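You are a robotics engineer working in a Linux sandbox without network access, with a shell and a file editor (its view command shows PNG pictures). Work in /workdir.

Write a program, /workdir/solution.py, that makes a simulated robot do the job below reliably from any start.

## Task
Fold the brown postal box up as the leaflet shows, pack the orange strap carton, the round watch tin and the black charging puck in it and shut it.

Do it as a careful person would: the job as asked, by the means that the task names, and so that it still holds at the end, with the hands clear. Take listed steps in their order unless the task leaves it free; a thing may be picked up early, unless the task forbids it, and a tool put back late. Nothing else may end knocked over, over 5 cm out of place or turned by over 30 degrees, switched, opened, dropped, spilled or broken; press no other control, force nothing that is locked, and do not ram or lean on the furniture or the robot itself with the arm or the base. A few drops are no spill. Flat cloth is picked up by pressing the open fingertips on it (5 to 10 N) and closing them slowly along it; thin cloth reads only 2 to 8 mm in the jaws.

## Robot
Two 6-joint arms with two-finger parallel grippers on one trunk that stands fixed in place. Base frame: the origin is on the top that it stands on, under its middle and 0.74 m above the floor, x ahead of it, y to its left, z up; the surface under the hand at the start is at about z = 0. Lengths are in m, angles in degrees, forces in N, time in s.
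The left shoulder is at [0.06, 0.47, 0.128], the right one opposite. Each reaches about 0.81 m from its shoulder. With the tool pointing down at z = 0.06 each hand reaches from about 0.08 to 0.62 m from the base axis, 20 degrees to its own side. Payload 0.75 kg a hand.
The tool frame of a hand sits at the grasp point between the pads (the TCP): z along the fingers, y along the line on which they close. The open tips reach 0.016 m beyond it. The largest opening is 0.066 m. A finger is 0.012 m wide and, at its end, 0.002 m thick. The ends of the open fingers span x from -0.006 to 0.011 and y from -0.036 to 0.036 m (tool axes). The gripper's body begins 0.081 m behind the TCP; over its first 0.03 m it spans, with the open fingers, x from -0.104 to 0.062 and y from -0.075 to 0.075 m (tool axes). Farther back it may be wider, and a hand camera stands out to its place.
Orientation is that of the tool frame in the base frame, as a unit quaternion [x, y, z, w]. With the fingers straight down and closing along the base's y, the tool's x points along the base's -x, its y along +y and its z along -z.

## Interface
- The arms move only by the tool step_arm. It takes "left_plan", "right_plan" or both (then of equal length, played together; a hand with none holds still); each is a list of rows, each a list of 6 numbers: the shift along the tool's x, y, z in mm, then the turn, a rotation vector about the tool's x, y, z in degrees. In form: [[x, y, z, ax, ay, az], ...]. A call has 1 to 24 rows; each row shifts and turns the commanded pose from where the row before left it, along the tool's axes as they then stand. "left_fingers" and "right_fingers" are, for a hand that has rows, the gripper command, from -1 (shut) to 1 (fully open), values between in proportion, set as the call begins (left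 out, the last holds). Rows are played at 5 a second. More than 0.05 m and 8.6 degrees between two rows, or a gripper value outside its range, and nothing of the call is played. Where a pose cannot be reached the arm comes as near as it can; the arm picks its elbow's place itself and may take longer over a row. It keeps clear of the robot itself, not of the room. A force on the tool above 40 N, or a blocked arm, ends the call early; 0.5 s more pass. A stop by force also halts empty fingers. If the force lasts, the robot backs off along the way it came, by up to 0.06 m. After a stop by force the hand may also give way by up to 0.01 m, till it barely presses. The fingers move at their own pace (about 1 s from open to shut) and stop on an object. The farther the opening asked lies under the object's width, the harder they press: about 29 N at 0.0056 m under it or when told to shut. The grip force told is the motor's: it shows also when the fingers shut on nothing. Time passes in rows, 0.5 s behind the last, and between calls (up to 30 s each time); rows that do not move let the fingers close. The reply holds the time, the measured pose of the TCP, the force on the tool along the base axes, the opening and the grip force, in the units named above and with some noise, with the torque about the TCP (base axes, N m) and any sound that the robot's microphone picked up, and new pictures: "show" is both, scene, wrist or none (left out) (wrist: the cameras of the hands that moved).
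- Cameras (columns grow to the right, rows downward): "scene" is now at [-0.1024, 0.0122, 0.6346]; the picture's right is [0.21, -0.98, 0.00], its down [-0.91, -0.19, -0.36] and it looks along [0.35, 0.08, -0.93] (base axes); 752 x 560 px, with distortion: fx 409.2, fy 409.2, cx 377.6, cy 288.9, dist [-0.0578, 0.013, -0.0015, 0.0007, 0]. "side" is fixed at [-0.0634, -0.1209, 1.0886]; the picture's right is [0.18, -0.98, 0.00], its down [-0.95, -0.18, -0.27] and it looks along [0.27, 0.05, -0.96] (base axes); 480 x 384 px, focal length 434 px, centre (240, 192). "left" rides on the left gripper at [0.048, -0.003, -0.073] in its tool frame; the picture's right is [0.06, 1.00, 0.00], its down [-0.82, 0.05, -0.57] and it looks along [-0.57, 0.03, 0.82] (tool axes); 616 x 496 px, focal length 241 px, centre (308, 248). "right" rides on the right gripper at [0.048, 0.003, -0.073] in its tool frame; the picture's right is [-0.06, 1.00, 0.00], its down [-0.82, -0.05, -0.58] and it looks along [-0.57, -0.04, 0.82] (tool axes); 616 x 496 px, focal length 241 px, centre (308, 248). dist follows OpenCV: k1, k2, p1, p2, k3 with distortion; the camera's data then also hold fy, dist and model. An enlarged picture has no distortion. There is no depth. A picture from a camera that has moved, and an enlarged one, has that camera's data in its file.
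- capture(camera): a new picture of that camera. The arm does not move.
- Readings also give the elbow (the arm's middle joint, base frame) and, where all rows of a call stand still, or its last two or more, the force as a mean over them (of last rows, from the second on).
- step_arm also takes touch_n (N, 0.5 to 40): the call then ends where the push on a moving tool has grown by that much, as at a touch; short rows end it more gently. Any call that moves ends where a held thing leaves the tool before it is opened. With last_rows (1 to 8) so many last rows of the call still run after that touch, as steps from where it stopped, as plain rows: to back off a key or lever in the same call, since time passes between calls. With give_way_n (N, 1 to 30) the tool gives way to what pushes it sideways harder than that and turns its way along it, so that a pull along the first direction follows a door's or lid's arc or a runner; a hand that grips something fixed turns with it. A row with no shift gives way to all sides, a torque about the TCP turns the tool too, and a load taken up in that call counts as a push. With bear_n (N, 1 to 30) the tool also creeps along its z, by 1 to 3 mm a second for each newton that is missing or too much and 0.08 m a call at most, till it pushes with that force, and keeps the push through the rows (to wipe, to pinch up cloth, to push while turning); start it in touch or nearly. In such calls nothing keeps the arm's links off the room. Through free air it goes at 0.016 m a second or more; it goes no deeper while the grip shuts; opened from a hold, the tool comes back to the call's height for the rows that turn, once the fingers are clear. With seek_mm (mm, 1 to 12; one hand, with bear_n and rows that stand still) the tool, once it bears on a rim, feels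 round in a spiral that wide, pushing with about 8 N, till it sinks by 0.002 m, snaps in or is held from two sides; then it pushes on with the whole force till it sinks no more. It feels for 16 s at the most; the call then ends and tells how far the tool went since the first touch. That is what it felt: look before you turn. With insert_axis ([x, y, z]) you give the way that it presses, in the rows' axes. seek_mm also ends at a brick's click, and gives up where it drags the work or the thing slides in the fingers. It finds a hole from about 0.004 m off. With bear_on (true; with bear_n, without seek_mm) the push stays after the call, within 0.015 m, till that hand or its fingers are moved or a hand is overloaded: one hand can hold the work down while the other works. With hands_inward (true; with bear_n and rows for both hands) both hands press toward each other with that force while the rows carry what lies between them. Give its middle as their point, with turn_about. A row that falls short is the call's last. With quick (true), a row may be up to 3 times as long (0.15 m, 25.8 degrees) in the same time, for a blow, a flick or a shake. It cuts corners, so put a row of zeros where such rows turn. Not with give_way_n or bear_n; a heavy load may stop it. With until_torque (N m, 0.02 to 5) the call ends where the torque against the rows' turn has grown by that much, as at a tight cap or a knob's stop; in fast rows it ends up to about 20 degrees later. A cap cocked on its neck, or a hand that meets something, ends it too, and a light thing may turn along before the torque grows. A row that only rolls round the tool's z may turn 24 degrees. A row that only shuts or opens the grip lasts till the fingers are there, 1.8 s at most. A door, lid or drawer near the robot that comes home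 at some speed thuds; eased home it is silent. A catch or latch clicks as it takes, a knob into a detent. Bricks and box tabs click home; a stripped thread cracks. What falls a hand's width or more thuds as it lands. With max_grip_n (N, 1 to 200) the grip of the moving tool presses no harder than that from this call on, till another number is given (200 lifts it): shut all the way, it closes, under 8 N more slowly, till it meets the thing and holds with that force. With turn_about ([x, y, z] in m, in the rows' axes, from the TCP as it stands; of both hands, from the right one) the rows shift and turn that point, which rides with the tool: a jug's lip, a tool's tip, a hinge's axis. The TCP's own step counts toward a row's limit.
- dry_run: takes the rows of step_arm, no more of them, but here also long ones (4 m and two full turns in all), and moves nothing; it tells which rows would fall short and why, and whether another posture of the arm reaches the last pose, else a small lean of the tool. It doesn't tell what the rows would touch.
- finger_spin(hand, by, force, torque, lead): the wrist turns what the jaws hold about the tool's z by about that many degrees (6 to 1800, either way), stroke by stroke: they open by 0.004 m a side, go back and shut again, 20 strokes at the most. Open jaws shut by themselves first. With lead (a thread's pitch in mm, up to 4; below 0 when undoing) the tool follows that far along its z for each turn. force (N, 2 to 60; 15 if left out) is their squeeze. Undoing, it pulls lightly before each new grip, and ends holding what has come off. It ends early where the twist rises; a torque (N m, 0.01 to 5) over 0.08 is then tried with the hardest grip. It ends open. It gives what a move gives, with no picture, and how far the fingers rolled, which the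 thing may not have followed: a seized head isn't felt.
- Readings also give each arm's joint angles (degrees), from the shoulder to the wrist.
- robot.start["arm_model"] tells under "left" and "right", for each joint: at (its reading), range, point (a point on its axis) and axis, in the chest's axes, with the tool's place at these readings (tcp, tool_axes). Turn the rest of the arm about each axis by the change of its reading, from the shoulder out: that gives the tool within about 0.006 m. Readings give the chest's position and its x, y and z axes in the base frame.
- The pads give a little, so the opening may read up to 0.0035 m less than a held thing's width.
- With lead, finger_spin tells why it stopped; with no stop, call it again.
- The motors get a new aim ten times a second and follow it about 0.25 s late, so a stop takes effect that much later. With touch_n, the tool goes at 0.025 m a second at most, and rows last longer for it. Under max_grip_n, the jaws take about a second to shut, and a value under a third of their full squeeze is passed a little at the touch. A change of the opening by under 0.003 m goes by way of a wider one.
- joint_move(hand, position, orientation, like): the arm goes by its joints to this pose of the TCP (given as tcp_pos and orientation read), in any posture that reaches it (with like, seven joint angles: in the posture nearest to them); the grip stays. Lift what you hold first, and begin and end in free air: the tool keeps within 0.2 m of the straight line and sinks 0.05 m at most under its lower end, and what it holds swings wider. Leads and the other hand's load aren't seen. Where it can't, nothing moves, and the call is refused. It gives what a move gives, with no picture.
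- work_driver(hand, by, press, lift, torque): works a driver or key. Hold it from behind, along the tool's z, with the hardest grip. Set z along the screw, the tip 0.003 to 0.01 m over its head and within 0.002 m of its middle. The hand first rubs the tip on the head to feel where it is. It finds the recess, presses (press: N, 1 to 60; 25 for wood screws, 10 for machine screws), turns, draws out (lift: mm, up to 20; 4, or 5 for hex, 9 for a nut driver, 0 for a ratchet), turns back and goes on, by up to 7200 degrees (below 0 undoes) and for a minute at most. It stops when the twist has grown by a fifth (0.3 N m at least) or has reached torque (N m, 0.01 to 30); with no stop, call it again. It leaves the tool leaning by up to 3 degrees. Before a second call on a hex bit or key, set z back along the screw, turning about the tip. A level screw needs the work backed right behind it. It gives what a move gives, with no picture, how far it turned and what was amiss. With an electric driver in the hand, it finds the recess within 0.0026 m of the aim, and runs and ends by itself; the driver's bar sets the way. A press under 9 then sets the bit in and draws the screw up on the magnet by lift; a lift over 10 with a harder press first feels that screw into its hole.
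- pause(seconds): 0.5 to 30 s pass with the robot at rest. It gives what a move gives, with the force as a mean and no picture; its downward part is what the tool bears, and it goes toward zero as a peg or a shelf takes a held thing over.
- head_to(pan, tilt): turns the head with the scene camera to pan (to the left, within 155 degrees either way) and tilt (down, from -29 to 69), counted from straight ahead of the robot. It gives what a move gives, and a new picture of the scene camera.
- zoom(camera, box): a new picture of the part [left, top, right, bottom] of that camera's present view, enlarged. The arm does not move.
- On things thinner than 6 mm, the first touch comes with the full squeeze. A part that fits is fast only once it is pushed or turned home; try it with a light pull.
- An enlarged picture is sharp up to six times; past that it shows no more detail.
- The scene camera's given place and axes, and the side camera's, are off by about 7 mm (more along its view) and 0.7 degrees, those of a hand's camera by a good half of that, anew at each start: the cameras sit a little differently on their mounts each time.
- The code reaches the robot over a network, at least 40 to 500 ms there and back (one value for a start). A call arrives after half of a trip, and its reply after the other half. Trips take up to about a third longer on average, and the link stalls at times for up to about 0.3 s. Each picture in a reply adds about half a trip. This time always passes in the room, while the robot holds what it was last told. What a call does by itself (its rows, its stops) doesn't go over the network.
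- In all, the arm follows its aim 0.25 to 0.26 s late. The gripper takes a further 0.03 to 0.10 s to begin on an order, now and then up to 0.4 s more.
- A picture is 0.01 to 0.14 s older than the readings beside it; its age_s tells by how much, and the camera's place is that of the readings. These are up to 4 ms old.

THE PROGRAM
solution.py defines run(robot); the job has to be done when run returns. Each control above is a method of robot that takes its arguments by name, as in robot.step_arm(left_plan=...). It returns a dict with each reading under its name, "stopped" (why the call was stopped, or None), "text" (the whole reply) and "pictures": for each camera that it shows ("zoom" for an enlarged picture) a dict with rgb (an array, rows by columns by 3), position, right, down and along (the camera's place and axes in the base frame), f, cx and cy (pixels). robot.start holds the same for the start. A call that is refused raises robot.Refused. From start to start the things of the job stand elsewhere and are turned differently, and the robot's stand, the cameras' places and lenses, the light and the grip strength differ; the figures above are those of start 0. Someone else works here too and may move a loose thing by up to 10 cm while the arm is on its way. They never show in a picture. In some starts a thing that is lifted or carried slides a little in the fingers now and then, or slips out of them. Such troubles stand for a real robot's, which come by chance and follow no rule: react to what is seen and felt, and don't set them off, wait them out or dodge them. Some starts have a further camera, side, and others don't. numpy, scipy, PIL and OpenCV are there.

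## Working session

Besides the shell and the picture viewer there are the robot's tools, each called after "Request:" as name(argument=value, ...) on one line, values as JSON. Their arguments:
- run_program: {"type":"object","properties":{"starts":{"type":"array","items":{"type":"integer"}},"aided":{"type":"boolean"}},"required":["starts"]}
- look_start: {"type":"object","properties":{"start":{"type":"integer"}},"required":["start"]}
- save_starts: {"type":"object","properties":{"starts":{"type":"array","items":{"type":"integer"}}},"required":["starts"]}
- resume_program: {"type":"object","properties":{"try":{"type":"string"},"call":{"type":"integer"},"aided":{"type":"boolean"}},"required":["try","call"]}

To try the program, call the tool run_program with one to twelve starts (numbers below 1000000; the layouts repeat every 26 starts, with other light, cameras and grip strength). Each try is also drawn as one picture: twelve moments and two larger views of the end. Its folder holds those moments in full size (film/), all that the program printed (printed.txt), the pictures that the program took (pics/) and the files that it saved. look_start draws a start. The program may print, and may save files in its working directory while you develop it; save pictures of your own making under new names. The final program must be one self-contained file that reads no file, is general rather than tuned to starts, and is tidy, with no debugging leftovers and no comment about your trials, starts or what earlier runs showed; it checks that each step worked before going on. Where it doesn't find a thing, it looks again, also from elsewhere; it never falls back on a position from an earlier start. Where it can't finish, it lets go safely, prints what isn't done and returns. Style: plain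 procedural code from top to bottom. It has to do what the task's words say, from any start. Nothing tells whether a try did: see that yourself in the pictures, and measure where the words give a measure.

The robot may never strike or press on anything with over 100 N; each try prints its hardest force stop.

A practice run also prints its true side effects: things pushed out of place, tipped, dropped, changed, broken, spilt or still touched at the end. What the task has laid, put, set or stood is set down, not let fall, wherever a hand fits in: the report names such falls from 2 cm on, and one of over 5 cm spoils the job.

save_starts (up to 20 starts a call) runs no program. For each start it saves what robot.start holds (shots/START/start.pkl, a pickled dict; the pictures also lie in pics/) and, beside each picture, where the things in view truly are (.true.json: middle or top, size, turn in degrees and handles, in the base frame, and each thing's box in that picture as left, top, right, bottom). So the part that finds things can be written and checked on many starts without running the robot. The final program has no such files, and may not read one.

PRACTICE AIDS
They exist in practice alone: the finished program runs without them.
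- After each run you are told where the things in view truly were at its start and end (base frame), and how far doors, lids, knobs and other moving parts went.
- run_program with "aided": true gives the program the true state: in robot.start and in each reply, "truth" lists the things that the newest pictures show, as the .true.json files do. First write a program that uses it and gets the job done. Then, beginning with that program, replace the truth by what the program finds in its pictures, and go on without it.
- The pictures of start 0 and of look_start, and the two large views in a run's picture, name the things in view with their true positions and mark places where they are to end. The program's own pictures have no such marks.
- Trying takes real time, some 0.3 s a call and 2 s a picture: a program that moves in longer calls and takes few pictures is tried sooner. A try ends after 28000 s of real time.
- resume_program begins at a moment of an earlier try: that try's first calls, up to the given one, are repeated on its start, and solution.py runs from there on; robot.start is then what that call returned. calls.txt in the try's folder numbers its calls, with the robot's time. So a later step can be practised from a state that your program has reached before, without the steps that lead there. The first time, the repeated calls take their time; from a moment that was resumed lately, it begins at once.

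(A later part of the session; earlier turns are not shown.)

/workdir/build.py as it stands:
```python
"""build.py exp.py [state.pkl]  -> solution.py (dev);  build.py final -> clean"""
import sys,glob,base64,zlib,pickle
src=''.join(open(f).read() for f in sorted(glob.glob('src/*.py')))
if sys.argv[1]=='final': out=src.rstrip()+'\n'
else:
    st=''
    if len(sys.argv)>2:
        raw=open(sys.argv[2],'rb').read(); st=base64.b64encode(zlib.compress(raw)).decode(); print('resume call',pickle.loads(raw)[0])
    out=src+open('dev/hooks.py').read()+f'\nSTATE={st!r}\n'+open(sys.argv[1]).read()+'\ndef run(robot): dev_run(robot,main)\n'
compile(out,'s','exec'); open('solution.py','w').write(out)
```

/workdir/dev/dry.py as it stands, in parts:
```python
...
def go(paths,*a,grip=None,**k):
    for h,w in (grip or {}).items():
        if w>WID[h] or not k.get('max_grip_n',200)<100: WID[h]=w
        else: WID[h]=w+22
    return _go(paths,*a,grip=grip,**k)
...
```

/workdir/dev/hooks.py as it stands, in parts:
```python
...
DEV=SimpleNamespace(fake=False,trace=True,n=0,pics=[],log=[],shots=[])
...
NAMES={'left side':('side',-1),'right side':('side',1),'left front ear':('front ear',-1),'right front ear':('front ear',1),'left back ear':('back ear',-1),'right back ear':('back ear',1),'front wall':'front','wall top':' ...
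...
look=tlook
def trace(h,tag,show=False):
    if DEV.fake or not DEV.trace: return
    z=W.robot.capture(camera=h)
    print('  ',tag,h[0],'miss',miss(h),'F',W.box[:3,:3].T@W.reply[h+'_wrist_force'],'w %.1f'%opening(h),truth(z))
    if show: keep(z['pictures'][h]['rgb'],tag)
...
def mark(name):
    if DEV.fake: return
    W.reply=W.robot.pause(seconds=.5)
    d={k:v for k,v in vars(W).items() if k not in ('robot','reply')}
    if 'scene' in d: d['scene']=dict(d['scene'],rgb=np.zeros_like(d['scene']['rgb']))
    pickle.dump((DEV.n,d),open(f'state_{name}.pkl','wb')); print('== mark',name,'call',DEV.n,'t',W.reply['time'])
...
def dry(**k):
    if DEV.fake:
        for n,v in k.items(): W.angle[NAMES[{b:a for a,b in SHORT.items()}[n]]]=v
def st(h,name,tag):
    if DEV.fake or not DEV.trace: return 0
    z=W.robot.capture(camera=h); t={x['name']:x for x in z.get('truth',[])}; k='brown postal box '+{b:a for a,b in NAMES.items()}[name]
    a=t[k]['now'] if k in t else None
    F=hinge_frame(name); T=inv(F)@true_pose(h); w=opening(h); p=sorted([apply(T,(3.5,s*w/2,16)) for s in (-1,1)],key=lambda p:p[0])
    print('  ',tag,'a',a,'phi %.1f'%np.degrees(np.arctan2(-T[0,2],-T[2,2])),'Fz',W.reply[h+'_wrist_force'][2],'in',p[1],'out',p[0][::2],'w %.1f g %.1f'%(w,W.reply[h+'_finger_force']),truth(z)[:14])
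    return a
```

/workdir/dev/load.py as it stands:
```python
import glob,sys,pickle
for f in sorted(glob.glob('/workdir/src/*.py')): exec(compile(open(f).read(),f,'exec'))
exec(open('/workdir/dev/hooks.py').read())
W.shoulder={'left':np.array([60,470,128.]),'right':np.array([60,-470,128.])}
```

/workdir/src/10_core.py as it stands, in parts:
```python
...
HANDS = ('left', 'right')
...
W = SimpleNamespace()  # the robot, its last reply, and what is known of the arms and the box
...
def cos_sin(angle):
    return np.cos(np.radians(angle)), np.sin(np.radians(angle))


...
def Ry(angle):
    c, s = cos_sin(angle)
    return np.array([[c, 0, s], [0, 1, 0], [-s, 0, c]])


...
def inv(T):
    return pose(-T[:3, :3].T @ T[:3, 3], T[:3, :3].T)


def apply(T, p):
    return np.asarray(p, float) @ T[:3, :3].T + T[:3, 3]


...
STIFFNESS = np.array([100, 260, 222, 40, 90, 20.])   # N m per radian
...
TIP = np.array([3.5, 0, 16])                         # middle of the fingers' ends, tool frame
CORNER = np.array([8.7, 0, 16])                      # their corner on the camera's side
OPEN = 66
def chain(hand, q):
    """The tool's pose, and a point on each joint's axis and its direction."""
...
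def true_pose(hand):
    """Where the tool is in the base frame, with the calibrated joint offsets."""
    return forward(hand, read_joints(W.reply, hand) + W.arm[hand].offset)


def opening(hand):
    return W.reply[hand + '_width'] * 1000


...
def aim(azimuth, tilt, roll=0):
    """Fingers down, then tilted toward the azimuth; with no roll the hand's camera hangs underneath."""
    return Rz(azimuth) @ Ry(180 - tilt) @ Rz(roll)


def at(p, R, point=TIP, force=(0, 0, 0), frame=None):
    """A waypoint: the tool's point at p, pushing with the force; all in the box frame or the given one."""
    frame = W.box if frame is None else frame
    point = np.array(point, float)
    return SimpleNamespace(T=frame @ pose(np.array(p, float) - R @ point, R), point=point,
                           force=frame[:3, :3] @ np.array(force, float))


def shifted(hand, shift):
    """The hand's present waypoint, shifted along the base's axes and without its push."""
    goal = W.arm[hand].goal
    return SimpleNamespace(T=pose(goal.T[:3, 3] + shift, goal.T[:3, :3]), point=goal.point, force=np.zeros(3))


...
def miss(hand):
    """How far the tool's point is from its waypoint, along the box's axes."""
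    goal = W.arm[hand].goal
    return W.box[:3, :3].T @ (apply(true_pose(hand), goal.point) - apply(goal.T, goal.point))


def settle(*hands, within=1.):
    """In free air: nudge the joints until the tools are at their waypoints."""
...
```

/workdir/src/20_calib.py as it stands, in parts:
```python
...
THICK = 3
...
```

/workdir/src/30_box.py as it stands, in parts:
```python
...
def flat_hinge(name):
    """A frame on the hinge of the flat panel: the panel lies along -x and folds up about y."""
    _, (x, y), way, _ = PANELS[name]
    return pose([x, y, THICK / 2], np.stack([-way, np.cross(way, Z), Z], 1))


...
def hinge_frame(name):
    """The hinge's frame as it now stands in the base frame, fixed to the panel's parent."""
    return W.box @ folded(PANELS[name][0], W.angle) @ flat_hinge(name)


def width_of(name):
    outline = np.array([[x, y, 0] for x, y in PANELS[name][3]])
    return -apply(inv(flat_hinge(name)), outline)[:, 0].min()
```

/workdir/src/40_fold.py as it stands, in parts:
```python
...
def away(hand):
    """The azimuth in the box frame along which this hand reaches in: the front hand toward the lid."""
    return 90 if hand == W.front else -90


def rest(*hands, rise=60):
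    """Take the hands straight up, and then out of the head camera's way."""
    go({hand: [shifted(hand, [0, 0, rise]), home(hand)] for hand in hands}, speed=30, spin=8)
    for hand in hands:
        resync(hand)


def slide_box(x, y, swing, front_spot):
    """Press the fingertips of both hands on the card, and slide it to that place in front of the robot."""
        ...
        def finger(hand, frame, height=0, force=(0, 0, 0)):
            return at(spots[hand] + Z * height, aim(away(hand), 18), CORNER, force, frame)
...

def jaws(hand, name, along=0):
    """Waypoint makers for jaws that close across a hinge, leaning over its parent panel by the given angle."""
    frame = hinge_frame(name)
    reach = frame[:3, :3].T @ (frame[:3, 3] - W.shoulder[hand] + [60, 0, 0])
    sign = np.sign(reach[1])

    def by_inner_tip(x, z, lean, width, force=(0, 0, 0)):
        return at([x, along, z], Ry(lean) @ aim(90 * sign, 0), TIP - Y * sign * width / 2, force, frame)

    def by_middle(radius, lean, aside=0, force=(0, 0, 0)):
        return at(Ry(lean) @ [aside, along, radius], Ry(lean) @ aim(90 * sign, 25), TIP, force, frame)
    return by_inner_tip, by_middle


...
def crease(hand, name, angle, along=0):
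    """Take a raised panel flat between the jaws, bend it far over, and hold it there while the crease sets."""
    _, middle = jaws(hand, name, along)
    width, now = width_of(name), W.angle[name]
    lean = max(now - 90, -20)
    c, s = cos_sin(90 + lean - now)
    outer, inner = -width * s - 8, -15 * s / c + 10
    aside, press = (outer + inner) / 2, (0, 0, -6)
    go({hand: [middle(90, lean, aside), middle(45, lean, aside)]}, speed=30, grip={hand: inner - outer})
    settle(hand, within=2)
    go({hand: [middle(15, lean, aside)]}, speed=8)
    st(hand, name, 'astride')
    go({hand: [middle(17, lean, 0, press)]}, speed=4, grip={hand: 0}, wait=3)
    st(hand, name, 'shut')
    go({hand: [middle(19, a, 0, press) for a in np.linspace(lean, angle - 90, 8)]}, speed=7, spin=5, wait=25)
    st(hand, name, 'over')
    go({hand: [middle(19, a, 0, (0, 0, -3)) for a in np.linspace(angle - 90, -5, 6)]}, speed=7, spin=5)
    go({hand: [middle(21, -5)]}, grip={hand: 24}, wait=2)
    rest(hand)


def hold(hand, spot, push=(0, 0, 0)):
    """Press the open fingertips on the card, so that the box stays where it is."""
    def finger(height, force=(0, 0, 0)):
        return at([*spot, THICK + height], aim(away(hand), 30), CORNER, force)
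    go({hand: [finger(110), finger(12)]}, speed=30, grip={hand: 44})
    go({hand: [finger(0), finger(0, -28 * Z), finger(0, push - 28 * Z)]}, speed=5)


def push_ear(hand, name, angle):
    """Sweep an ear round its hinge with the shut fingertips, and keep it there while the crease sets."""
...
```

View /workdir/start0/pics/000_scene.png

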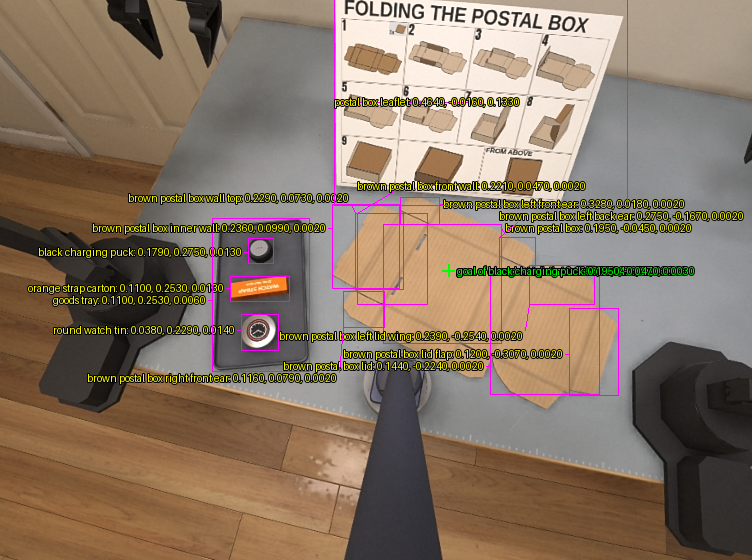

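```bash
cd /workdir && cat runs/027_start0/printed.txt; ls runs; sed -n '/^STATE=/,$p' runs/026_start0/solution.py | cut -c1-200 | tail -n +2
```

```text
LOOK start 80.8 box 166,-76,180 moved 0,0,-0  
LOOK  99.4 box 184,-73,177 moved 4,1,1  
== mark B call 80 t 101.1
   pinch a 0.2 phi -1.9 ov 1.87 in [  5.6 -30.5   0.6] dy 0.52 w 52.9 g 4.7 F [-0.4  4.2 28. ]
   back a 0.0 phi -2.7 ov 2.46 in [  5.5 -30.5   0.6] dy 0.45 w 52.9 g 5.1 F [-4.2 -3.5 24.3]
   0 a 2.6 phi -0.4 ov 2.50 in [  5.8 -30.3   0.6] dy 0.29 w 52.9 g 4.5 F [-5.2  5.1 27. ]
   f3 a 5.8 phi 2.5 ov 2.42 in [  5.7 -30.    0.6] dy 0.19 w 52.6 g 10.9 F [-5.6  3.3 27.1]
   f6 a 9.1 phi 5.5 ov 2.42 in [  5.9 -30.2   0.8] dy 0.10 w 52.6 g 10.7 F [-6.6 -3.2 22. ]
   f8 a 11.1 phi 7.3 ov 2.38 in [  5.6 -30.    0.9] dy 0.09 w 52.2 g 10.4 F [-5.6  4.  25.2]
   f10 a 13.1 phi 9.2 ov 2.27 in [  5.9 -30.2   1.3] dy -0.29 w 52.2 g 9.8 F [-6.2 -1.8 22.2]
   f12 a 0.1 phi 10.7 ov -5.57 in [  5.9 -30.3   1.3] dy -0.13 w 30.2 g 0.0 F [ 0.4  4.9 20.4]
LOOK pry 128.8 box 185,-74,177 moved -1,1,-0  
   pinch a 0.3 phi -1.8 ov 1.51 in [ 4.7 -1.3  0.7] dy 0.15 w 41.8 g 7.9 F [ 3.6  4.5 21.4]
   back a 0.0 phi -3.2 ov 2.33 in [ 4.7 -1.5  0.8] dy 0.22 w 41.8 g 7.5 F [-2.1  4.  18.8]
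   0 a 3.2 phi -0.3 ov 2.33 in [ 4.7 -1.3  0.8] dy 0.03 w 41.8 g 7.6 F [-4.2  6.2 17.9]
   f3 a 6.3 phi 2.6 ov 2.20 in [ 4.6 -1.4  0.8] dy -0.10 w 41.4 g 10.4 F [-5.5 -0.8 18.4]
   f6 a 9.2 phi 5.4 ov 2.03 in [ 4.6 -1.1  1. ] dy -0.24 w 41.4 g 10.7 F [-5.9  0.9 17.8]
   f8 a 10.9 phi 7.3 ov 1.80 in [ 4.5 -1.1  1.1] dy -0.42 w 41.4 g 11.0 F [-6.7 -0.  18.5]
   f10 a 0.2 phi 8.7 ov -3.25 in [ 1.9 -2.4  1.1] dy -0.13 w 22.0 g 0.4 F [ 0.1  1.9 13.6]
LOOK pry 154.0 box 191,-76,178 moved -6,2,1  

003_start0
004_start0
005_start0
005_start11
005_start19
006_start0
007_start0
007_start11
007_start19
008_start0
009_start0
010_start0
011_start0
012_start0
013_start0
014_start0
015_start0
016_start0
017_start0
018_start0
019_start0
020_start0
021_start0
022_start0
023_start0
024_start0
025_start0
026_start0
027_start0
def main(robot):
    for h in HANDS: W.arm[h].bias[:]=0
    W.angle={k:0. for k in PANELS if k!='floor'}; W.side=1; W.front,W.back=HANDS
    look('start',False)
    h=W.back
    for s,x,sw,k in ((-1,135,0,'L'),(1,188,-4,'R')):
        slide_box(x,-72,sw,-145)
        for _ in range(3):
            pry_up(h,('side',s),50,-30*(s>0)); dry(**{k:24}); look('pry',False)
            if W.angle['side',s]>20: break
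        crease(h,('side',s),138,-35*(s>0)); dry(**{k:82}); look('crease')
    mark('sides')
    hold(W.back,(0,40))
    for s in (-1,1): push_ear(W.front,('front ear',s),140)
    rest(*HANDS); dry(Lf=84,Rf=84); look('ears')
    mark('ears')

def run(robot): dev_run(robot,main)
```

```bash
cd /workdir && cat > exp.py <<'EOF'
def s2(h,name):
    z=W.robot.capture(camera=h); t={x['name']:x for x in z.get('truth',[])}; k='brown postal box '+{b:a for a,b in NAMES.items()}[name]
    a=t[k]['now'] if k in t else 0
    F=hinge_frame(name); T=inv(F)@true_pose(h); w=opening(h); p=sorted([apply(T,(3.5,s*w/2,16)) for s in (-1,1)],key=lambda p:p[0])
    o=Ry(-a)@(p[0]-[0,0,p[1][2]-1.5])
    return '[a%.0f ov%.1f r%.1f i%.1f g%.0f]'%(a,1.5-o[2],-o[0]-width_of(name),p[1][0],W.reply[h+'_finger_force'])
def pry(hand,name,along=0,inside=6.5,G=8,P=2,R=22,phi0=-4):
    tip, _ = jaws(hand, name, along)
    span, top = width_of(name) + inside, THICK / 2
    wide = min(span + 10, OPEN); out=[]
    press, push = np.array([0, 0, -R]), np.array([P, 0, -R])
    go({hand: [tip(inside, 100, -2, wide), tip(inside, 10, -2, wide)]}, speed=30, grip={hand: wide})
    settle(hand, within=1.5)
    go({hand: [tip(inside, top, -2, wide), tip(inside, top, -2, wide, press)]}, speed=3)
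    go({hand: [tip(inside, top, -2, span, press)]}, speed=1.5, grip={hand: span - 24}, wait=2, max_grip_n=7)
    go({hand: [tip(inside, top, phi0, span, push)]}, spin=1); out.append(s2(hand,name))
    for f in (4,9,14,19,24,30):
        go({hand: [tip(inside, top, f, span, push)]}, spin=2,max_grip_n=G); out.append(s2(hand,name))
        if opening(hand)<span-14: break
    print(name,G,P,R,phi0,' '.join(out))
    go({hand: [tip(inside + 2, top + 4, f, OPEN)]}, speed=3, grip={hand: OPEN}, max_grip_n=200)
    go({hand: [tip(inside + 2, 35, f, OPEN)]}, speed=15)
    rest(hand); look('pry',False)
def main(robot):
    look('start',False)
    pry(W.back,('side',1),-30)
    pry(W.back,('wing',1),0)
    pry(W.back,('wing',-1),0)
    pry(W.back,('side',-1),0)
EOF
python3 dev/dry.py runs/027_start0/state_B.pkl 2>&1 | tail -8; python3 build.py exp.py runs/027_start0/state_B.pkl
```

```text
    exec(open('/workdir/dev/load.py').read())
          ^^^^^^^^^^^^^^^
AttributeError: 'Fake' object has no attribute 'capture'

r pry:14 < main:26 {'trunk': -10} [89, 16, 112, -4, 52, 5]
r pry:15 < main:26 {'trunk': -8} [89, 16, 112, -4, 52, 5]
r pry:16 < main:26 {'trunk': -5} [90, 16, 112, -7, 52, 7]
time 10.6
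resume call 80
```

Request:
resume_program(try="027_start0", call=80, aided=true)

```text
start 0: the program ran to its end; ended at 204 s after 91 calls; force stops 0; side effects: none; picture: runs/028_start0/film.png
truly, at the start (base frame, m): brown postal box middle [0.195, -0.045, 0.002], turned 164.0 degrees; orange strap carton middle [0.11, 0.253, 0.013], turned 111.0 degrees; brown postal box inside top [0.195, -0.047, 0.003], turned 164.0 degrees; round watch tin middle [0.038, 0.229, 0.014], turned 108.0 degrees; black charging puck middle [0.179, 0.275, 0.013], turned 108.0 degrees; brown postal box left lid wing middle [0.239, -0.254, 0.002], turned to 0.0 degrees (shut 90.0, open 0.0); goods tray middle [0.11, 0.253, 0.006], turned 108.0 degrees; brown postal box lid flap middle [0.12, -0.307, 0.002], turned to 0.0 degrees (shut 90.0, open 0.0); brown postal box left back ear middle [0.275, -0.167, 0.002], turned to 0.0 degrees (shut 90.0, open 0.0); brown postal box inner wall middle [0.236, 0.099, 0.002], turned to 0.0 degrees (shut 90.0, open 0.0); brown postal box lid middle [0.144, -0.224, 0.002], turned to 0.0 degrees (shut 90.0, open 0.0); brown postal box wall top middle [0.229, 0.073, 0.002], turned to -0.0 degrees (shut 90.0, open 0.0); brown postal box front wall middle [0.221, 0.047, 0.002], turned to -0.0 degrees (shut 90.0, open 0.0); brown postal box left front ear middle [0.328, 0.018, 0.002], turned to -0.0 degrees (shut 90.0, open 0.0); brown postal box right front ear middle [0.116, 0.079, 0.002], turned to -0.0 degrees (shut 90.0, open 0.0); postal box leaflet middle [0.464, -0.016, 0.133], turned -83.0 degrees
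truly, at the end (base frame, m): brown postal box middle [0.186, -0.081, 0.002], turned 176.0 degrees; orange strap carton middle [0.11, 0.253, 0.013], turned 111.0 degrees; brown postal box inside top [0.186, -0.083, 0.003], turned 176.0 degrees; round watch tin middle [0.038, 0.229, 0.014], turned 108.0 degrees; black charging puck middle [0.179, 0.275, 0.013], turned 108.0 degrees; brown postal box lid flap middle [0.167, -0.353, 0.002], turned to 0.2 degrees (shut 90.0, open 0.0); brown postal box left lid wing middle [0.273, -0.277, 0.002], turned to 2.9 degrees (shut 90.0, open 0.0); brown postal box lid middle [0.173, -0.267, 0.002], turned to -0.0 degrees (shut 90.0, open 0.0); goods tray middle [0.11, 0.253, 0.006], turned 108.0 degrees; brown postal box right lid wing middle [0.073, -0.263, 0.002], turned to 0.4 degrees (shut 90.0, open 0.0); brown postal box left back ear middle [0.29, -0.184, 0.005], turned to 0.1 degrees (shut 90.0, open 0.0); brown postal box back wall middle [0.18, -0.177, 0.002], turned to 0.0 degrees (shut 90.0, open 0.0); brown postal box right back ear middle [0.069, -0.169, 0.003], turned to 0.1 degrees (shut 90.0, open 0.0); brown postal box left side middle [0.296, -0.089, 0.005], turned to 8.6 degrees (shut 90.0, open 0.0); brown postal box inner wall middle [0.197, 0.069, 0.002], turned to 0.1 degrees (shut 90.0, open 0.0); brown postal box wall top middle [0.195, 0.042, 0.002], turned to -0.2 degrees (shut 90.0, open 0.0)
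truly, parts that move: brown postal box left lid wing turns from 90 (shut) to 0 (open) degrees: 0 at the start, 0 to 14 on the way, 2.9 at the end; brown postal box lid flap turns from 90 (shut) to 0 (open) degrees: 0 at the start, 0 to 0.2 on the way, 0.2 at the end; brown postal box left back ear turns from 90 (shut) to 0 (open) degrees: 0 at the start, 0 to 0.1 on the way, 0.1 at the end; brown postal box inner wall turns from 90 (shut) to 0 (open) degrees: 0 at the start, 0 to 0.3 on the way, 0.1 at the end; brown postal box lid turns from 90 (shut) to 0 (open) degrees: 0 at the start, -0.1 to 0.1 on the way, -0 at the end; brown postal box wall top turns from 90 (shut) to 0 (open) degrees: -0 at the start, -0.3 to 0.2 on the way, -0.2 at the end; brown postal box front wall turns from 90 (shut) to 0 (open) degrees: -0 at the start, -0 to 0.2 on the way, 0.1 at the end; brown postal box left front ear turns from 90 (shut) to 0 (open) degrees: -0 at the start, -0 to 0.1 on the way, 0 at the end
LOOK start 101.1 box 184,-73,177 moved 0,0,-0  
('side', 1) 8 2 22 -4 [a0 ov3.0 r-0.3 i5.3 g5] [a8 ov3.1 r-0.2 i5.1 g7] [a13 ov2.9 r-0.2 i4.9 g7] [a18 ov2.8 r-0.4 i5.0 g6] [a4 ov-8.5 r-18.8 i3.9 g0]
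LOOK pry 126.9 box 184,-75,177 moved -0,2,-0  
('wing', 1) 8 2 22 -4 [a0 ov2.5 r-0.7 i3.3 g6] [a8 ov2.5 r-0.6 i3.0 g4] [a13 ov2.4 r-0.5 i3.0 g5] [a0 ov-5.7 r-15.2 i-0.6 g0]
LOOK pry 148.9 box 189,-78,177 moved -5,3,-0  
('wing', -1) 8 2 22 -4 [a-0 ov2.6 r1.5 i6.8 g7] [a8 ov2.9 r1.5 i6.6 g6] [a14 ov2.9 r1.1 i6.8 g5] [a3 ov-5.8 r-15.8 i6.5 g0]
LOOK pry 173.6 box 186,-79,177 moved 3,1,-0 Lw=3 
('side', -1) 8 2 22 -4 [a0 ov2.8 r-0.4 i0.7 g6] [a7 ov2.7 r-0.8 i0.3 g8] [a12 ov2.6 r-0.8 i0.5 g7] [a17 ov2.5 r-0.9 i0.7 g6] [a22 ov2.6 r-0.9 i0.4 g6] [a26 ov2.6 r-1.1 i0.3 g5] [a9 ov-10.0 r-20.5 i0.4 g0]
LOOK pry 203.8 box 181,-79,176 moved 5,0,-1 L=9 Lw=3
```

```bash
cd /workdir && python3 - <<'EOF'
s=open('exp.py').read()
s=s[:s.index('def main')]+'''def main(robot):
    look('start',False)
    pry(W.back,('side',1),-30,G=13,P=5,R=28,phi0=-4.3)
    pry(W.back,('wing',1),0,G=13,P=5,R=28,phi0=-4.8)
    pry(W.back,('wing',-1),0,G=19,P=8,R=32,phi0=-4.8)
    pry(W.back,('side',-1),0,G=19,P=8,R=32,phi0=-4.3)
'''
open('exp.py','w').write(s)
EOF
python3 build.py exp.py runs/027_start0/state_B.pkl
```

```text
resume call 80
```

Request:
resume_program(try="027_start0", call=80, aided=true)

```text
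start 0: the program ran to its end; ended at 156 s after 47 calls; force stops 1, the hardest at 50 N; side effects: none; picture: runs/029_start0/film.png
truly, at the start (base frame, m): brown postal box middle [0.195, -0.045, 0.002], turned 164.0 degrees; orange strap carton middle [0.11, 0.253, 0.013], turned 111.0 degrees; brown postal box inside top [0.195, -0.047, 0.003], turned 164.0 degrees; round watch tin middle [0.038, 0.229, 0.014], turned 108.0 degrees; black charging puck middle [0.179, 0.275, 0.013], turned 108.0 degrees; brown postal box left lid wing middle [0.239, -0.254, 0.002], turned to 0.0 degrees (shut 90.0, open 0.0); goods tray middle [0.11, 0.253, 0.006], turned 108.0 degrees; brown postal box lid flap middle [0.12, -0.307, 0.002], turned to 0.0 degrees (shut 90.0, open 0.0); brown postal box left back ear middle [0.275, -0.167, 0.002], turned to 0.0 degrees (shut 90.0, open 0.0); brown postal box inner wall middle [0.236, 0.099, 0.002], turned to 0.0 degrees (shut 90.0, open 0.0); brown postal box lid middle [0.144, -0.224, 0.002], turned to 0.0 degrees (shut 90.0, open 0.0); brown postal box wall top middle [0.229, 0.073, 0.002], turned to -0.0 degrees (shut 90.0, open 0.0); brown postal box front wall middle [0.221, 0.047, 0.002], turned to -0.0 degrees (shut 90.0, open 0.0); brown postal box left front ear middle [0.328, 0.018, 0.002], turned to -0.0 degrees (shut 90.0, open 0.0); brown postal box right front ear middle [0.116, 0.079, 0.002], turned to -0.0 degrees (shut 90.0, open 0.0); postal box leaflet middle [0.464, -0.016, 0.133], turned -83.0 degrees
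truly, at the end (base frame, m): brown postal box middle [0.193, -0.077, 0.002], turned 179.0 degrees; orange strap carton middle [0.11, 0.253, 0.013], turned 111.0 degrees; brown postal box inside top [0.193, -0.078, 0.003], turned 179.0 degrees; round watch tin middle [0.038, 0.229, 0.014], turned 108.0 degrees; black charging puck middle [0.179, 0.275, 0.013], turned 108.0 degrees; brown postal box right lid wing middle [0.09, -0.264, 0.005], turned to 11.4 degrees (shut 90.0, open 0.0); brown postal box lid middle [0.19, -0.263, 0.002], turned to 0.1 degrees (shut 90.0, open 0.0); brown postal box right back ear middle [0.081, -0.17, 0.006], turned to 0.1 degrees (shut 90.0, open 0.0); brown postal box lid flap middle [0.188, -0.349, 0.002], turned to 0.4 degrees (shut 90.0, open 0.0); brown postal box back wall middle [0.191, -0.172, 0.002], turned to -0.2 degrees (shut 90.0, open 0.0); brown postal box right side middle [0.083, -0.074, 0.006], turned to 11.2 degrees (shut 90.0, open 0.0); brown postal box left lid wing middle [0.29, -0.268, 0.002], turned to 0.3 degrees (shut 90.0, open 0.0); brown postal box left back ear middle [0.302, -0.174, 0.002], turned to 0.1 degrees (shut 90.0, open 0.0); brown postal box left side middle [0.304, -0.079, 0.002], turned to 0.0 degrees (shut 90.0, open 0.0); brown postal box right front ear middle [0.085, 0.023, 0.006], turned to 0.1 degrees (shut 90.0, open 0.0); goods tray middle [0.11, 0.253, 0.006], turned 108.0 degrees
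truly, parts that move: brown postal box left lid wing turns from 90 (shut) to 0 (open) degrees: 0 at the start, 0 to 0.3 on the way, 0.3 at the end; brown postal box lid flap turns from 90 (shut) to 0 (open) degrees: 0 at the start, 0 to 0.4 on the way, 0.4 at the end; brown postal box left back ear turns from 90 (shut) to 0 (open) degrees: 0 at the start, 0 to 0.1 on the way, 0.1 at the end; brown postal box inner wall turns from 90 (shut) to 0 (open) degrees: 0 at the start, 0 to 0.1 on the way, 0.1 at the end; brown postal box lid turns from 90 (shut) to 0 (open) degrees: 0 at the start, 0 to 0.1 on the way, 0.1 at the end; brown postal box wall top turns from 90 (shut) to 0 (open) degrees: -0 at the start, -0.2 to -0 on the way, -0.2 at the end; brown postal box front wall turns from 90 (shut) to 0 (open) degrees: -0 at the start, -0 to 0.1 on the way, 0.1 at the end; brown postal box left front ear turns from 90 (shut) to 0 (open) degrees: -0 at the start, -0 to -0 on the way, -0 at the end
LOOK start 101.1 box 184,-73,177 moved 0,0,-0  
('side', 1) 13 5 28 -4.3 [a-0 ov3.0 r-0.5 i4.8 g7] [a8 ov3.0 r-0.8 i4.2 g11] [a12 ov2.9 r-0.8 i4.4 g11] [a18 ov2.7 r-1.4 i4.9 g12] [a23 ov2.4 r-1.8 i5.2 g11] [a28 ov2.4 r-2.2 i5.5 g11] [a32 ov2.2 r-2.7 i2.3 g9]
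LOOK pry 133.5 box 190,-75,178 moved -6,2,1  
('wing', 1) 13 5 28 -4.8 [a0 ov3.0 r-0.1 i1.9 g4] [a9 ov3.0 r-0.3 i0.8 g12] [a13 ov2.9 r-1.1 i1.4 g11] [a18 ov2.7 r-1.6 i2.1 g11] [a23 ov2.8 r-1.7 i2.0 g11] [a28 ov2.7 r-2.0 i2.0 g11] [a33 ov2.2 r-2.6 i1.5 g10]
 File "solution.py", line 830, in main
    pry(W.back,('wing',1),0,G=13,P=5,R=28,phi0=-4.8)
    ~~~^^^^^^^^^^^^^^^^^^^^^^^^^^^^^^^^^^^^^^^^^^^^^
  File "solution.py", line 824, in pry
    go({hand: [tip(inside + 2, top + 4, f, OPEN)]}, speed=3, grip={hand: OPEN}, max_grip_n=200)
    ~~^^^^^^^^^^^^^^^^^^^^^^^^^^^^^^^^^^^^^^^^^^^^^^^^^^^^^^^^^^^^^^^^^^^^^^^^^^^^^^^^^^^^^^^^^
  File "solution.py", line 224, in go
    play({hand: plan + [[0.] * 6] * wait for hand, plan in rows.items()}, grip, **options)
    ~~~~^^^^^^^^^^^^^^^^^^^^^^^^^^^^^^^^^^^^^^^^^^^^^^^^^^^^^^^^^^^^^^^^^^^^^^^^^^^^^^^^^^
  File "solution.py", line 232, in play
    raise Failed('the arm was stopped: ' + W.reply['stopped'])
<run_path>.Failed: the arm was stopped: stopped in row 3 (right hand): the force on the tool passed its limit at 50 N (the readings are from after the stop); the commanded pose is now the measured one
```

```bash
cd /workdir
python3 - <<'EOF'
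s=open('src/40_fold.py').read()
a=s.index('def jaws('); b=s.index('def hold(')
new='''def bend(name):
    """How far a panel stands up from the table, while its parent lies there."""
    return W.angle[name] + (W.angle['top'] if name == 'inner' else 0)


def jaws(hand, name, along=0):
    """Waypoint makers for jaws that close across a low hinge, leaning over its parent panel by the given angle."""
    frame = W.box @ flat_hinge(name)
    sign = np.sign(frame[:3, 1] @ (frame[:3, 3] - W.shoulder[hand] + [60, 0, 0]))

    def by_tip(x, z, lean, width, force=(0, 0, 0)):
        """By the tip on the parent's side; with a negative width, by the other."""
        return at([x, along, z], Ry(lean) @ aim(90 * sign, 0), TIP - Y * sign * width / 2, force, frame)

    def by_middle(radius, lean, aside=0, force=(0, 0, 0), angle=None):
        angle = 90 + lean if angle is None else angle
        hinge = width_of('top') * (X - Ry(angle / 2) @ X) * (name == 'inner')
        return at(hinge + Ry(lean) @ [aside, along, radius], Ry(lean) @ aim(90 * sign, 25 * (name != 'inner')), TIP, force, frame)
    return by_tip, by_middle


def pry_up(hand, name, along=0, dip=4.5, inside=6.5):
    """One fingertip presses on the card beside the hinge; the other grips the low panel's edge and lifts it."""
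    tip, _ = jaws(hand, name, along)
    span, top = width_of(name) * cos_sin(bend(name))[0] + inside, THICK / 2
    wide, press = min(span + 10, OPEN), -28 * Z
    go({hand: [tip(inside, 100, -2, wide), tip(inside, 10, -2, wide)]}, speed=30, grip={hand: wide})
    settle(hand, within=1.5)
    go({hand: [tip(inside, top, -2, wide), tip(inside, top, -2, wide, press)]}, speed=3)
    go({hand: [tip(inside, top, -2, span, press)]}, speed=1.5, grip={hand: span - 24}, wait=2, max_grip_n=7)
    if bend(name) < 3:
        go({hand: [tip(inside, top, -dip, span, press + 5 * X)]}, spin=1)
    for lean, squeeze, push, wait in (15, 13, 5, 0), (26, 9, 6, 5), (38, 6, 7, 0), (52 - min(bend(name), 12) / 2, 4, 7, 18):
        go({hand: [tip(inside, top, lean, opening(hand), press + push * X)]}, spin=2, max_grip_n=squeeze, wait=wait)
        st(hand, name, 'lean')
        if opening(hand) < span - 16:
            break
    wide = min(opening(hand) + 7, OPEN)
    go({hand: [tip(inside, top, lean, opening(hand), press / 2 + 4 * X)]})
    go({hand: [tip(inside + 1, top + 5, lean, wide)]}, speed=3, grip={hand: wide})
    go({hand: [tip(inside + 3, 35, lean, OPEN)]}, speed=10, grip={hand: OPEN}, max_grip_n=200)
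    rest(hand)


def crease(hand, name, angle, along=0):
    """Take a raised panel flat between the jaws, bend it far over, and hold it there while the crease sets."""
    _, middle = jaws(hand, name, along)
    width, now = width_of(name), bend(name)
    lean = max(now - 90, -20)
    c, s = cos_sin(90 + lean - now)
    outer, inner = -width * s - 8, -15 * s / c + 10
    aside, press = (outer + inner) / 2, -(9 if name == 'inner' else 6) * Z
    go({hand: [middle(90, lean, aside), middle(45, lean, aside)]}, speed=30, grip={hand: inner - outer})
    settle(hand, within=2)
    go({hand: [middle(15, lean, aside, angle=now)]}, speed=8)
    st(hand, name, 'astride')
    go({hand: [middle(17, lean, 0, press)]}, speed=4, grip={hand: 0}, wait=3)
    st(hand, name, 'shut')
    go({hand: [middle(19, a, 0, press) for a in np.linspace(lean, angle - 90, 8)]}, speed=7, spin=5, wait=25)
    st(hand, name, 'over')
    back = min(-5, .645 * (angle - 10) - 90)
    go({hand: [middle(19, a, 0, -3 * Z) for a in np.linspace(angle - 90, back, 6)]}, speed=7, spin=5)
    go({hand: [middle(21, back)]}, grip={hand: 24}, wait=2)
    rest(hand)


'''
s=s[:a]+new+s[b:]
s=s.replace('''def hold(hand, spot, push=(0, 0, 0)):''','''def hold(hand, spot, tilt=30):''').replace("aim(away(hand), 30), CORNER, force)","aim(away(hand), tilt), CORNER, force)").replace("[finger(0), finger(0, -28 * Z), finger(0, push - 28 * Z)]","[finger(0), finger(0, -28 * Z)]")
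s+='''

def work_against(hand, holder, goal, extra, **options):
    """Go to the waypoint with an extra push, which the holding hand bears; returns the push that would have got there."""
    goal.force = goal.force + extra
    held = shifted(holder, [0, 0, 0])
    held.force = -.6 * goal.force * [1, 1, 0] - 28 * Z
    go({hand: [goal], holder: [held]}, **options)
    T, points, axes = chain(hand, W.arm[hand].q)
    levers = np.cross(axes, apply(T, goal.point) - points)
    extra = extra - .6 * np.linalg.solve(levers.T / STIFFNESS @ levers / 1000, W.box[:3, :3] @ miss(hand))
    return np.clip(extra, -8, 8)


def roll_front():
    """One finger lifts the front wall and keeps it up, while the other rolls the inner wall over the ears."""
    hand, holder = W.front, W.back
    tip, _ = jaws(hand, 'front')
    go({hand: [tip(-70, 90, -45, -OPEN), tip(-70, 12, -45, -OPEN)]}, speed=30, grip={hand: OPEN})
    settle(hand, within=1.5)
    hold(holder, (0, 35), 40)
    go({hand: [tip(-66, 0, -45, -OPEN, -4 * Z), tip(-51, 0, -45, -OPEN, 4 * X - 3 * Z)]}, speed=3)
    trace(hand, 'wedge')
    extra = np.zeros(3)
    for a, radius in (8, 49), (20, 45), (35, 43), (50, 42), (65, 42), (80, 42), (91, 42):
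        x, _, z = Ry(a) @ [-radius, 0, -2]
        extra = work_against(hand, holder, tip(x, z, -45, -OPEN, Ry(a) @ Z * (2 + a / 10)), extra, speed=5)
        trace(hand, 'F%d %s %s' % (a, extra, miss(holder)), a == 91)
    for lean, z, width, push, press in ((-30, 40, 56, 11, 0), (-15, 36, 47, 10, 3), (-5, 30, 40, 6, 7), (0, 22, 32, 3, 8),
                                        (0, 14, 22, 1, 6), (0, 8, 12, 0, 5)):
        extra = work_against(hand, holder, tip(-1.5, z, lean, -width, push * X - press * Z), extra * .7,
                             speed=4, spin=4, grip={hand: width - 2}, wait=2)
        trace(hand, 'w%d %s %s' % (width, extra, miss(holder)), width in (47, 32))
    go({hand: [tip(-1.5, 8, 0, -10, -8 * Z)]}, grip={hand: 0}, wait=20)
    trace(hand, 'squeeze', True)
    go({hand: [tip(-1.5, 9, 0, -10)]}, grip={hand: 26}, wait=3)
    trace(hand, 'open')
'''
open('src/40_fold.py','w').write(s)
h=open('dev/hooks.py').read()
h=h.replace("    F=hinge_frame(name); T=inv(F)@true_pose(h); w=opening(h); p=sorted","    F=W.box@flat_hinge(name); T=inv(F)@true_pose(h); w=opening(h); p=sorted")
open('dev/hooks.py','w').write(h)
EOF
cat > exp.py <<'EOF'
def raise_it(h,name,k,along=0):
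    for dip in (4.5,5.3,4,4.5):
        if bend(name)>22: break
        pry_up(h,name,along,dip); dry(**{k:24}); look('pry',False)
def main(robot):
    look('start',False)
    h=W.back
    for s,x,sw,k in ((-1,135,0,'L'),(1,188,-4,'R')):
        slide_box(x,-72,sw,-145)
        raise_it(h,('side',s),k,-30*(s>0))
        DEV.trace=False
        crease(h,('side',s),138,-35*(s>0)); dry(**{k:82}); look('crease')
        DEV.trace=True
    mark('sides')
    hold(W.back,(0,40))
    for s in (-1,1): push_ear(W.front,('front ear',s),140)
    rest(*HANDS); dry(Lf=84,Rf=84); look('ears')
    mark('ears')
    raise_it(h,'inner','I')
    mark('inner')
    crease(h,'inner',145); dry(I=40,T=40); look('lip')
    mark('lip')
    roll_front(); rest(*HANDS); look('rolled')
    mark('front')
EOF
python3 dev/dry.py runs/020_start0/state_A.pkl 2>&1 | tail -60
```

```text
r pry_up:69 < raise_it:4 < main:10 {'trunk': 6} [89, 16, 110, -4, 54, 6]
r pry_up:71 < raise_it:4 < main:10 {'trunk': -9} [89, 17, 111, -4, 53, 6]
r pry_up:72 < raise_it:4 < main:10 {'trunk': -9} [88, 17, 111, -4, 53, 5]
r pry_up:74 < raise_it:4 < main:10 {'trunk': -6} [89, 17, 111, -8, 53, 9]
r pry_up:76 < raise_it:4 < main:10 {'trunk': -12} [61, 30, 104, 45, 79, -46]
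r pry_up:81 < raise_it:4 < main:10 {'trunk': -9} [61, 30, 104, 45, 79, -46]
r pry_up:82 < raise_it:4 < main:10 {'trunk': 5} [61, 29, 104, 45, 80, -45]
r rest:11 < pry_up:84 < raise_it:4 {'jump': -16} [23, -32, 116, -2, 96, -20]
r crease:95 < main:12 {'post': 6} [104, 4, 129, -47, 36, 50]
r crease:101 < main:12 {'jump': -19} [54, 20, 125, 65, 60, -67]
r crease:104 < main:12 {'jump': -14} [89, 2, 132, -24, 22, 22]
l push_ear:127 < main:16 {'leaf': 10} [-74, 24, 101, -30, 34, 60]
r pry_up:69 < raise_it:4 < main:19 {'jump': -24} [75, 54, 43, -2, 85, 81]
r pry_up:76 < raise_it:4 < main:19 {'sing': 11, 'jump': -17} [70, 25, 112, 120, 14, -41]
r pry_up:83 < raise_it:4 < main:19 {'sing': 12} [70, 20, 110, 93, 12, -13]
r crease:95 < main:21 {'lim': 1, 'jump': -24, 'ik': -78} [77, 69, 11, -6, 120, 81]
r crease:96 < main:21 {'lim': 1, 'ik': -55} [77, 69, 11, -6, 120, 81]
r crease:97 < main:21 {'lim': -2, 'ik': -52} [76, 72, 11, -6, 117, 81]
r crease:99 < main:21 {'lim': -2, 'ik': -38} [76, 70, 11, -6, 118, 81]
r crease:101 < main:21 {'lim': 0, 'sing': 11, 'jump': -30, 'ik': -22} [69, 23, 120, 137, 21, -60]
r crease:104 < main:21 {'sing': 11, 'jump': -35} [75, 49, 50, -3, 87, 81]
r rest:11 < crease:106 < main:21 {'jump': -15} [23, -32, 116, -2, 96, -20]
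r hold:113 < roll_front:152 < main:23 {'jump': -18} [63, 4, 139, 89, 14, -108]
l work_against:139 < roll_front:162 < main:23 {'hands': 16} [-74, 34, 79, -1, 65, -69]
r rest:11 < main:23 {'jump': -16} [23, -32, 116, -2, 96, -20]
time 345.2
```

```bash
cd /workdir && python3 - <<'EOF'
s=open('src/40_fold.py').read()
a=s.index('    def by_middle('); b=s.index('    return by_tip, by_middle')
s=s[:a]+'''    def by_middle(radius, lean, aside=0, force=(0, 0, 0)):
        return at(Ry(lean) @ [aside, along, radius], Ry(lean) @ aim(90 * sign, 25), TIP, force, frame)
'''+s[b:]
s=s.replace("-(9 if name == 'inner' else 6) * Z","-6 * Z").replace("middle(15, lean, aside, angle=now)","middle(15, lean, aside)")
s=s.replace("def pry_up(hand, name, along=0, dip=4.5, inside=6.5):","def pry_up(hand, name, along, dip, most=50, inside=6.5):")
s=s.replace("(38, 6, 7, 0), (52 - min(bend(name), 12) / 2, 4, 7, 18)","(36, 6, 7, 0), (most, 4, 7, 18)")
a=s.index("    go({hand: [tip(-70, 90"); b=s.index("        extra = work_against(hand, holder, tip(-1.5, z, lean")
s=s[:a]+'''    x = -56 - 46 * cos_sin(bend('inner'))[0]
    go({hand: [tip(x - 18, 100, -45, 0), tip(x - 18, 26, -45, 0)]}, speed=30, grip={hand: 0})
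    settle(hand, within=1.5)
    hold(holder, (0, 35), 40)
    go({hand: [tip(x + 3, 4, -45, 0), tip(-82, 4, -45, 0, 2 * X), tip(-68, 8, -45, 0, 3 * X + 2 * Z)]}, speed=4)
    trace(hand, 'wedge', True)
    extra = np.zeros(3)
    for a in 22, 36, 50, 64, 78, 93:
        x, _, z = Ry(a) @ [-58, 0, 0]
        extra = work_against(hand, holder, tip(x, z, -45, 0, Ry(a + 20) @ Z * (2 + a / 14)), extra, speed=5)
        trace(hand, 'F%d %s %s' % (a, extra, miss(holder)), a == 93)
    go({hand: [tip(-11, 42, -45, -44, 5 * X + extra)]}, grip={hand: 44}, wait=2)
    trace(hand, 'spread')
    for lean, z, width, push, press in ((-45, 40, 44, 9, 2), (-30, 39, 46, 10, 4), (-15, 36, 44, 8, 7), (-5, 30, 38, 5, 9),
                                        (0, 22, 30, 3, 8), (0, 14, 21, 1, 6), (0, 8, 12, 0, 5)):
'''+s[b:]
s=s.replace("grip={hand: width - 2}, wait=2)","grip={hand: min(44, width - 2)} if lean > -20 else None, wait=2)").replace("width in (47, 32)","lean in (-45,-15) or width==30")
open('src/40_fold.py','w').write(s)
EOF
cat > exp.py <<'EOF'
def raise_it(h,name,k,along=0,enough=22,**kw):
    for dip in (4.5,5.3,4,4.5):
        if bend(name)>enough: break
        pry_up(h,name,along,dip,**kw); dry(**{k:24}); look('pry',False)
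def main(robot):
    look('start',False)
    h=W.back
    for s,x,sw,k in ((-1,135,0,'L'),(1,188,-3,'R')):
        slide_box(x,-82,sw,-145)
        raise_it(h,('side',s),k,-30*(s>0))
        DEV.trace=False
        crease(h,('side',s),138,-35*(s>0)); dry(**{k:82}); look('crease')
        DEV.trace=True
    mark('sides')
    hold(W.back,(0,40))
    for s in (-1,1): push_ear(W.front,('front ear',s),140)
    rest(*HANDS); dry(Lf=84,Rf=84); look('ears')
    mark('ears')
    raise_it(h,'inner','I',0,17,most=42,inside=4.5)
    mark('inner')
    roll_front(); rest(*HANDS); look('rolled')
    mark('front')
EOF
python3 dev/dry.py runs/020_start0/state_A.pkl 2>&1 | tail -60
```

```text
r pry_up:69 < raise_it:4 < main:10 {'trunk': -7} [89, 15, 114, -5, 52, 5]
r pry_up:70 < raise_it:4 < main:10 {'trunk': -6} [88, 15, 114, -5, 52, 4]
r pry_up:72 < raise_it:4 < main:10 {'trunk': 0} [89, 15, 114, -8, 52, 8]
r pry_up:74 < raise_it:4 < main:10 {'trunk': 0} [61, 28, 106, 43, 78, -46]
r pry_up:79 < raise_it:4 < main:10 {'trunk': 2} [61, 28, 106, 43, 78, -46]
r crease:99 < main:12 {'jump': -20} [53, 20, 126, 63, 61, -68]
r crease:102 < main:12 {'jump': -15} [88, 0, 135, -23, 21, 19]
r pry_up:67 < raise_it:4 < main:19 {'jump': -16} [75, 51, 49, -2, 83, 80]
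r hold:111 < roll_front:151 < main:21 {'jump': -17} [61, 3, 141, 89, 16, -109]
l roll_front:152 < main:21 {'tray': 8} [-60, 13, 132, -103, 21, 38]
l work_against:137 < roll_front:163 < main:21 {'jump': -16, 'hands': 17} [-74, 36, 76, -1, 66, -70]
r rest:11 < main:21 {'jump': -16} [23, -32, 116, -2, 96, -20]
time 309.0000000000001
```

```bash
cd /workdir && python3 build.py exp.py runs/020_start0/state_A.pkl
```

```text
resume call 62
```

Request:
resume_program(try="020_start0", call=62, aided=true)

```text
start 0: the program ran to its end; ended at 171 s after 56 calls; force stops 1, the hardest at 40 N; side effects: post box inner is still touched; post box lid is still touched; picture: runs/030_start0/film.png
truly, at the start (base frame, m): brown postal box middle [0.195, -0.045, 0.002], turned 164.0 degrees; orange strap carton middle [0.11, 0.253, 0.013], turned 111.0 degrees; brown postal box inside top [0.195, -0.047, 0.003], turned 164.0 degrees; round watch tin middle [0.038, 0.229, 0.014], turned 108.0 degrees; black charging puck middle [0.179, 0.275, 0.013], turned 108.0 degrees; brown postal box left lid wing middle [0.239, -0.254, 0.002], turned to 0.0 degrees (shut 90.0, open 0.0); goods tray middle [0.11, 0.253, 0.006], turned 108.0 degrees; brown postal box lid flap middle [0.12, -0.307, 0.002], turned to 0.0 degrees (shut 90.0, open 0.0); brown postal box left back ear middle [0.275, -0.167, 0.002], turned to 0.0 degrees (shut 90.0, open 0.0); brown postal box inner wall middle [0.236, 0.099, 0.002], turned to 0.0 degrees (shut 90.0, open 0.0); brown postal box lid middle [0.144, -0.224, 0.002], turned to 0.0 degrees (shut 90.0, open 0.0); brown postal box wall top middle [0.229, 0.073, 0.002], turned to -0.0 degrees (shut 90.0, open 0.0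); brown postal box front wall middle [0.221, 0.047, 0.002], turned to -0.0 degrees (shut 90.0, open 0.0); brown postal box left front ear middle [0.328, 0.018, 0.002], turned to -0.0 degrees (shut 90.0, open 0.0); brown postal box right front ear middle [0.116, 0.079, 0.002], turned to -0.0 degrees (shut 90.0, open 0.0); postal box leaflet middle [0.464, -0.016, 0.133], turned -83.0 degrees
truly, at the end (base frame, m): brown postal box middle [0.156, -0.078, 0.002], turned 178.0 degrees; orange strap carton middle [0.11, 0.253, 0.013], turned 111.0 degrees; brown postal box inside top [0.156, -0.08, 0.003], turned 178.0 degrees; round watch tin middle [0.038, 0.229, 0.014], turned 108.0 degrees; black charging puck middle [0.179, 0.275, 0.013], turned 108.0 degrees; brown postal box lid middle [0.151, -0.264, 0.002], turned to 0.0 degrees (shut 90.0, open 0.0); brown postal box inner wall middle [0.16, 0.072, 0.002], turned to 0.2 degrees (shut 90.0, open 0.0); brown postal box wall top middle [0.159, 0.045, 0.002], turned to -0.2 degrees (shut 90.0, open 0.0); brown postal box front wall middle [0.158, 0.018, 0.002], turned to -0.0 degrees (shut 90.0, open 0.0); brown postal box back wall middle [0.153, -0.174, 0.002], turned to -0.0 degrees (shut 90.0, open 0.0); brown postal box lid flap middle [0.148, -0.35, 0.002], turned to 0.4 degrees (shut 90.0, open 0.0); brown postal box right lid wing middle [0.05, -0.264, 0.002], turned to 0.2 degrees (shut 90.0, open 0.0); brown postal box left front ear middle [0.249, 0.017, 0.025], turned to -1.1 degrees (shut 90.0, open 0.0); brown postal box left lid wing middle [0.251, -0.27, 0.002], turned to 0.4 degrees (shut 90.0, open 0.0); brown postal box right front ear middle [0.048, 0.023, 0.002], turned to 0.0 degrees (shut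 90.0, open 0.0); brown postal box left back ear middle [0.244, -0.175, 0.025], turned to -1.1 degrees (shut 90.0, open 0.0)
truly, parts that move: brown postal box left lid wing turns from 90 (shut) to 0 (open) degrees: 0 at the start, 0 to 0.4 on the way, 0.4 at the end; brown postal box lid flap turns from 90 (shut) to 0 (open) degrees: 0 at the start, 0 to 0.4 on the way, 0.4 at the end; brown postal box left back ear turns from 90 (shut) to 0 (open) degrees: 0 at the start, -6.1 to 0.1 on the way, -1.1 at the end; brown postal box inner wall turns from 90 (shut) to 0 (open) degrees: 0 at the start, 0 to 0.3 on the way, 0.2 at the end; brown postal box lid turns from 90 (shut) to 0 (open) degrees: 0 at the start, -0.1 to 0.1 on the way, 0 at the end; brown postal box wall top turns from 90 (shut) to 0 (open) degrees: -0 at the start, -0.2 to 0.2 on the way, -0.2 at the end; brown postal box front wall turns from 90 (shut) to 0 (open) degrees: -0 at the start, -0 to 0.4 on the way, -0 at the end; brown postal box left front ear turns from 90 (shut) to 0 (open) degrees: -0 at the start, -5.9 to 0.1 on the way, -1.1 at the end
LOOK start 80.8 box 166,-76,180 moved 0,0,-0  
LOOK  99.4 box 142,-79,180 moved -7,-3,0  
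   lean a 17.2 phi 14.1 Fz 23.4 in [-0.7  1.   2.1] out [-43.9  13. ] w 44.6 g 11.1 dbox 2,-1,-1 L
   lean a 27.7 phi 24.8 Fz 29.2 in [0.6 1.1 2.2] out [-39.8  20.9] w 44.6 g 10.8 dbox 2,-2,-1 L
   lean a 36.8 phi 33.9 Fz 26.5 in [3.3 1.9 2.4] out [-33.7  27.2] w 44.6 g 5.6 dbox 5,-3,-2 L
   lean a 50.8 phi 48.0 Fz 30.8 in [4.5 2.3 2.8] out [-25.3  35.9] w 44.6 g 5.9 dbox 6,-3,-2 L
LOOK pry 135.8 box 136,-76,178 moved 6,-3,-2 L=26 
LOOK crease 162.5 box 140,-73,178 moved -4,-3,-0 L=81 
_run
    main(robot)
    ~~~~^^^^^^^
  File "solution.py", line 858, in main
    slide_box(x,-82,sw,-145)
    ~~~~~~~~~^^^^^^^^^^^^^^^
  File "solution.py", line 603, in slide_box
    go({hand: [finger(hand, target, 0, pull[hand] - 18 * Z)] for hand in HANDS}, speed=7, spin=2)
    ~~^^^^^^^^^^^^^^^^^^^^^^^^^^^^^^^^^^^^^^^^^^^^^^^^^^^^^^^^^^^^^^^^^^^^^^^^^^^^^^^^^^^^^^^^^^^
  File "solution.py", line 224, in go
    play({hand: plan + [[0.] * 6] * wait for hand, plan in rows.items()}, grip, **options)
    ~~~~^^^^^^^^^^^^^^^^^^^^^^^^^^^^^^^^^^^^^^^^^^^^^^^^^^^^^^^^^^^^^^^^^^^^^^^^^^^^^^^^^^
  File "solution.py", line 232, in play
    raise Failed('the arm was stopped: ' + W.reply['stopped'])
<run_path>.Failed: the arm was stopped: stopped in row 5 (right hand): the force on the tool passed its limit at 40 N (the readings are from after the stop); the commanded pose is now the measured one
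```

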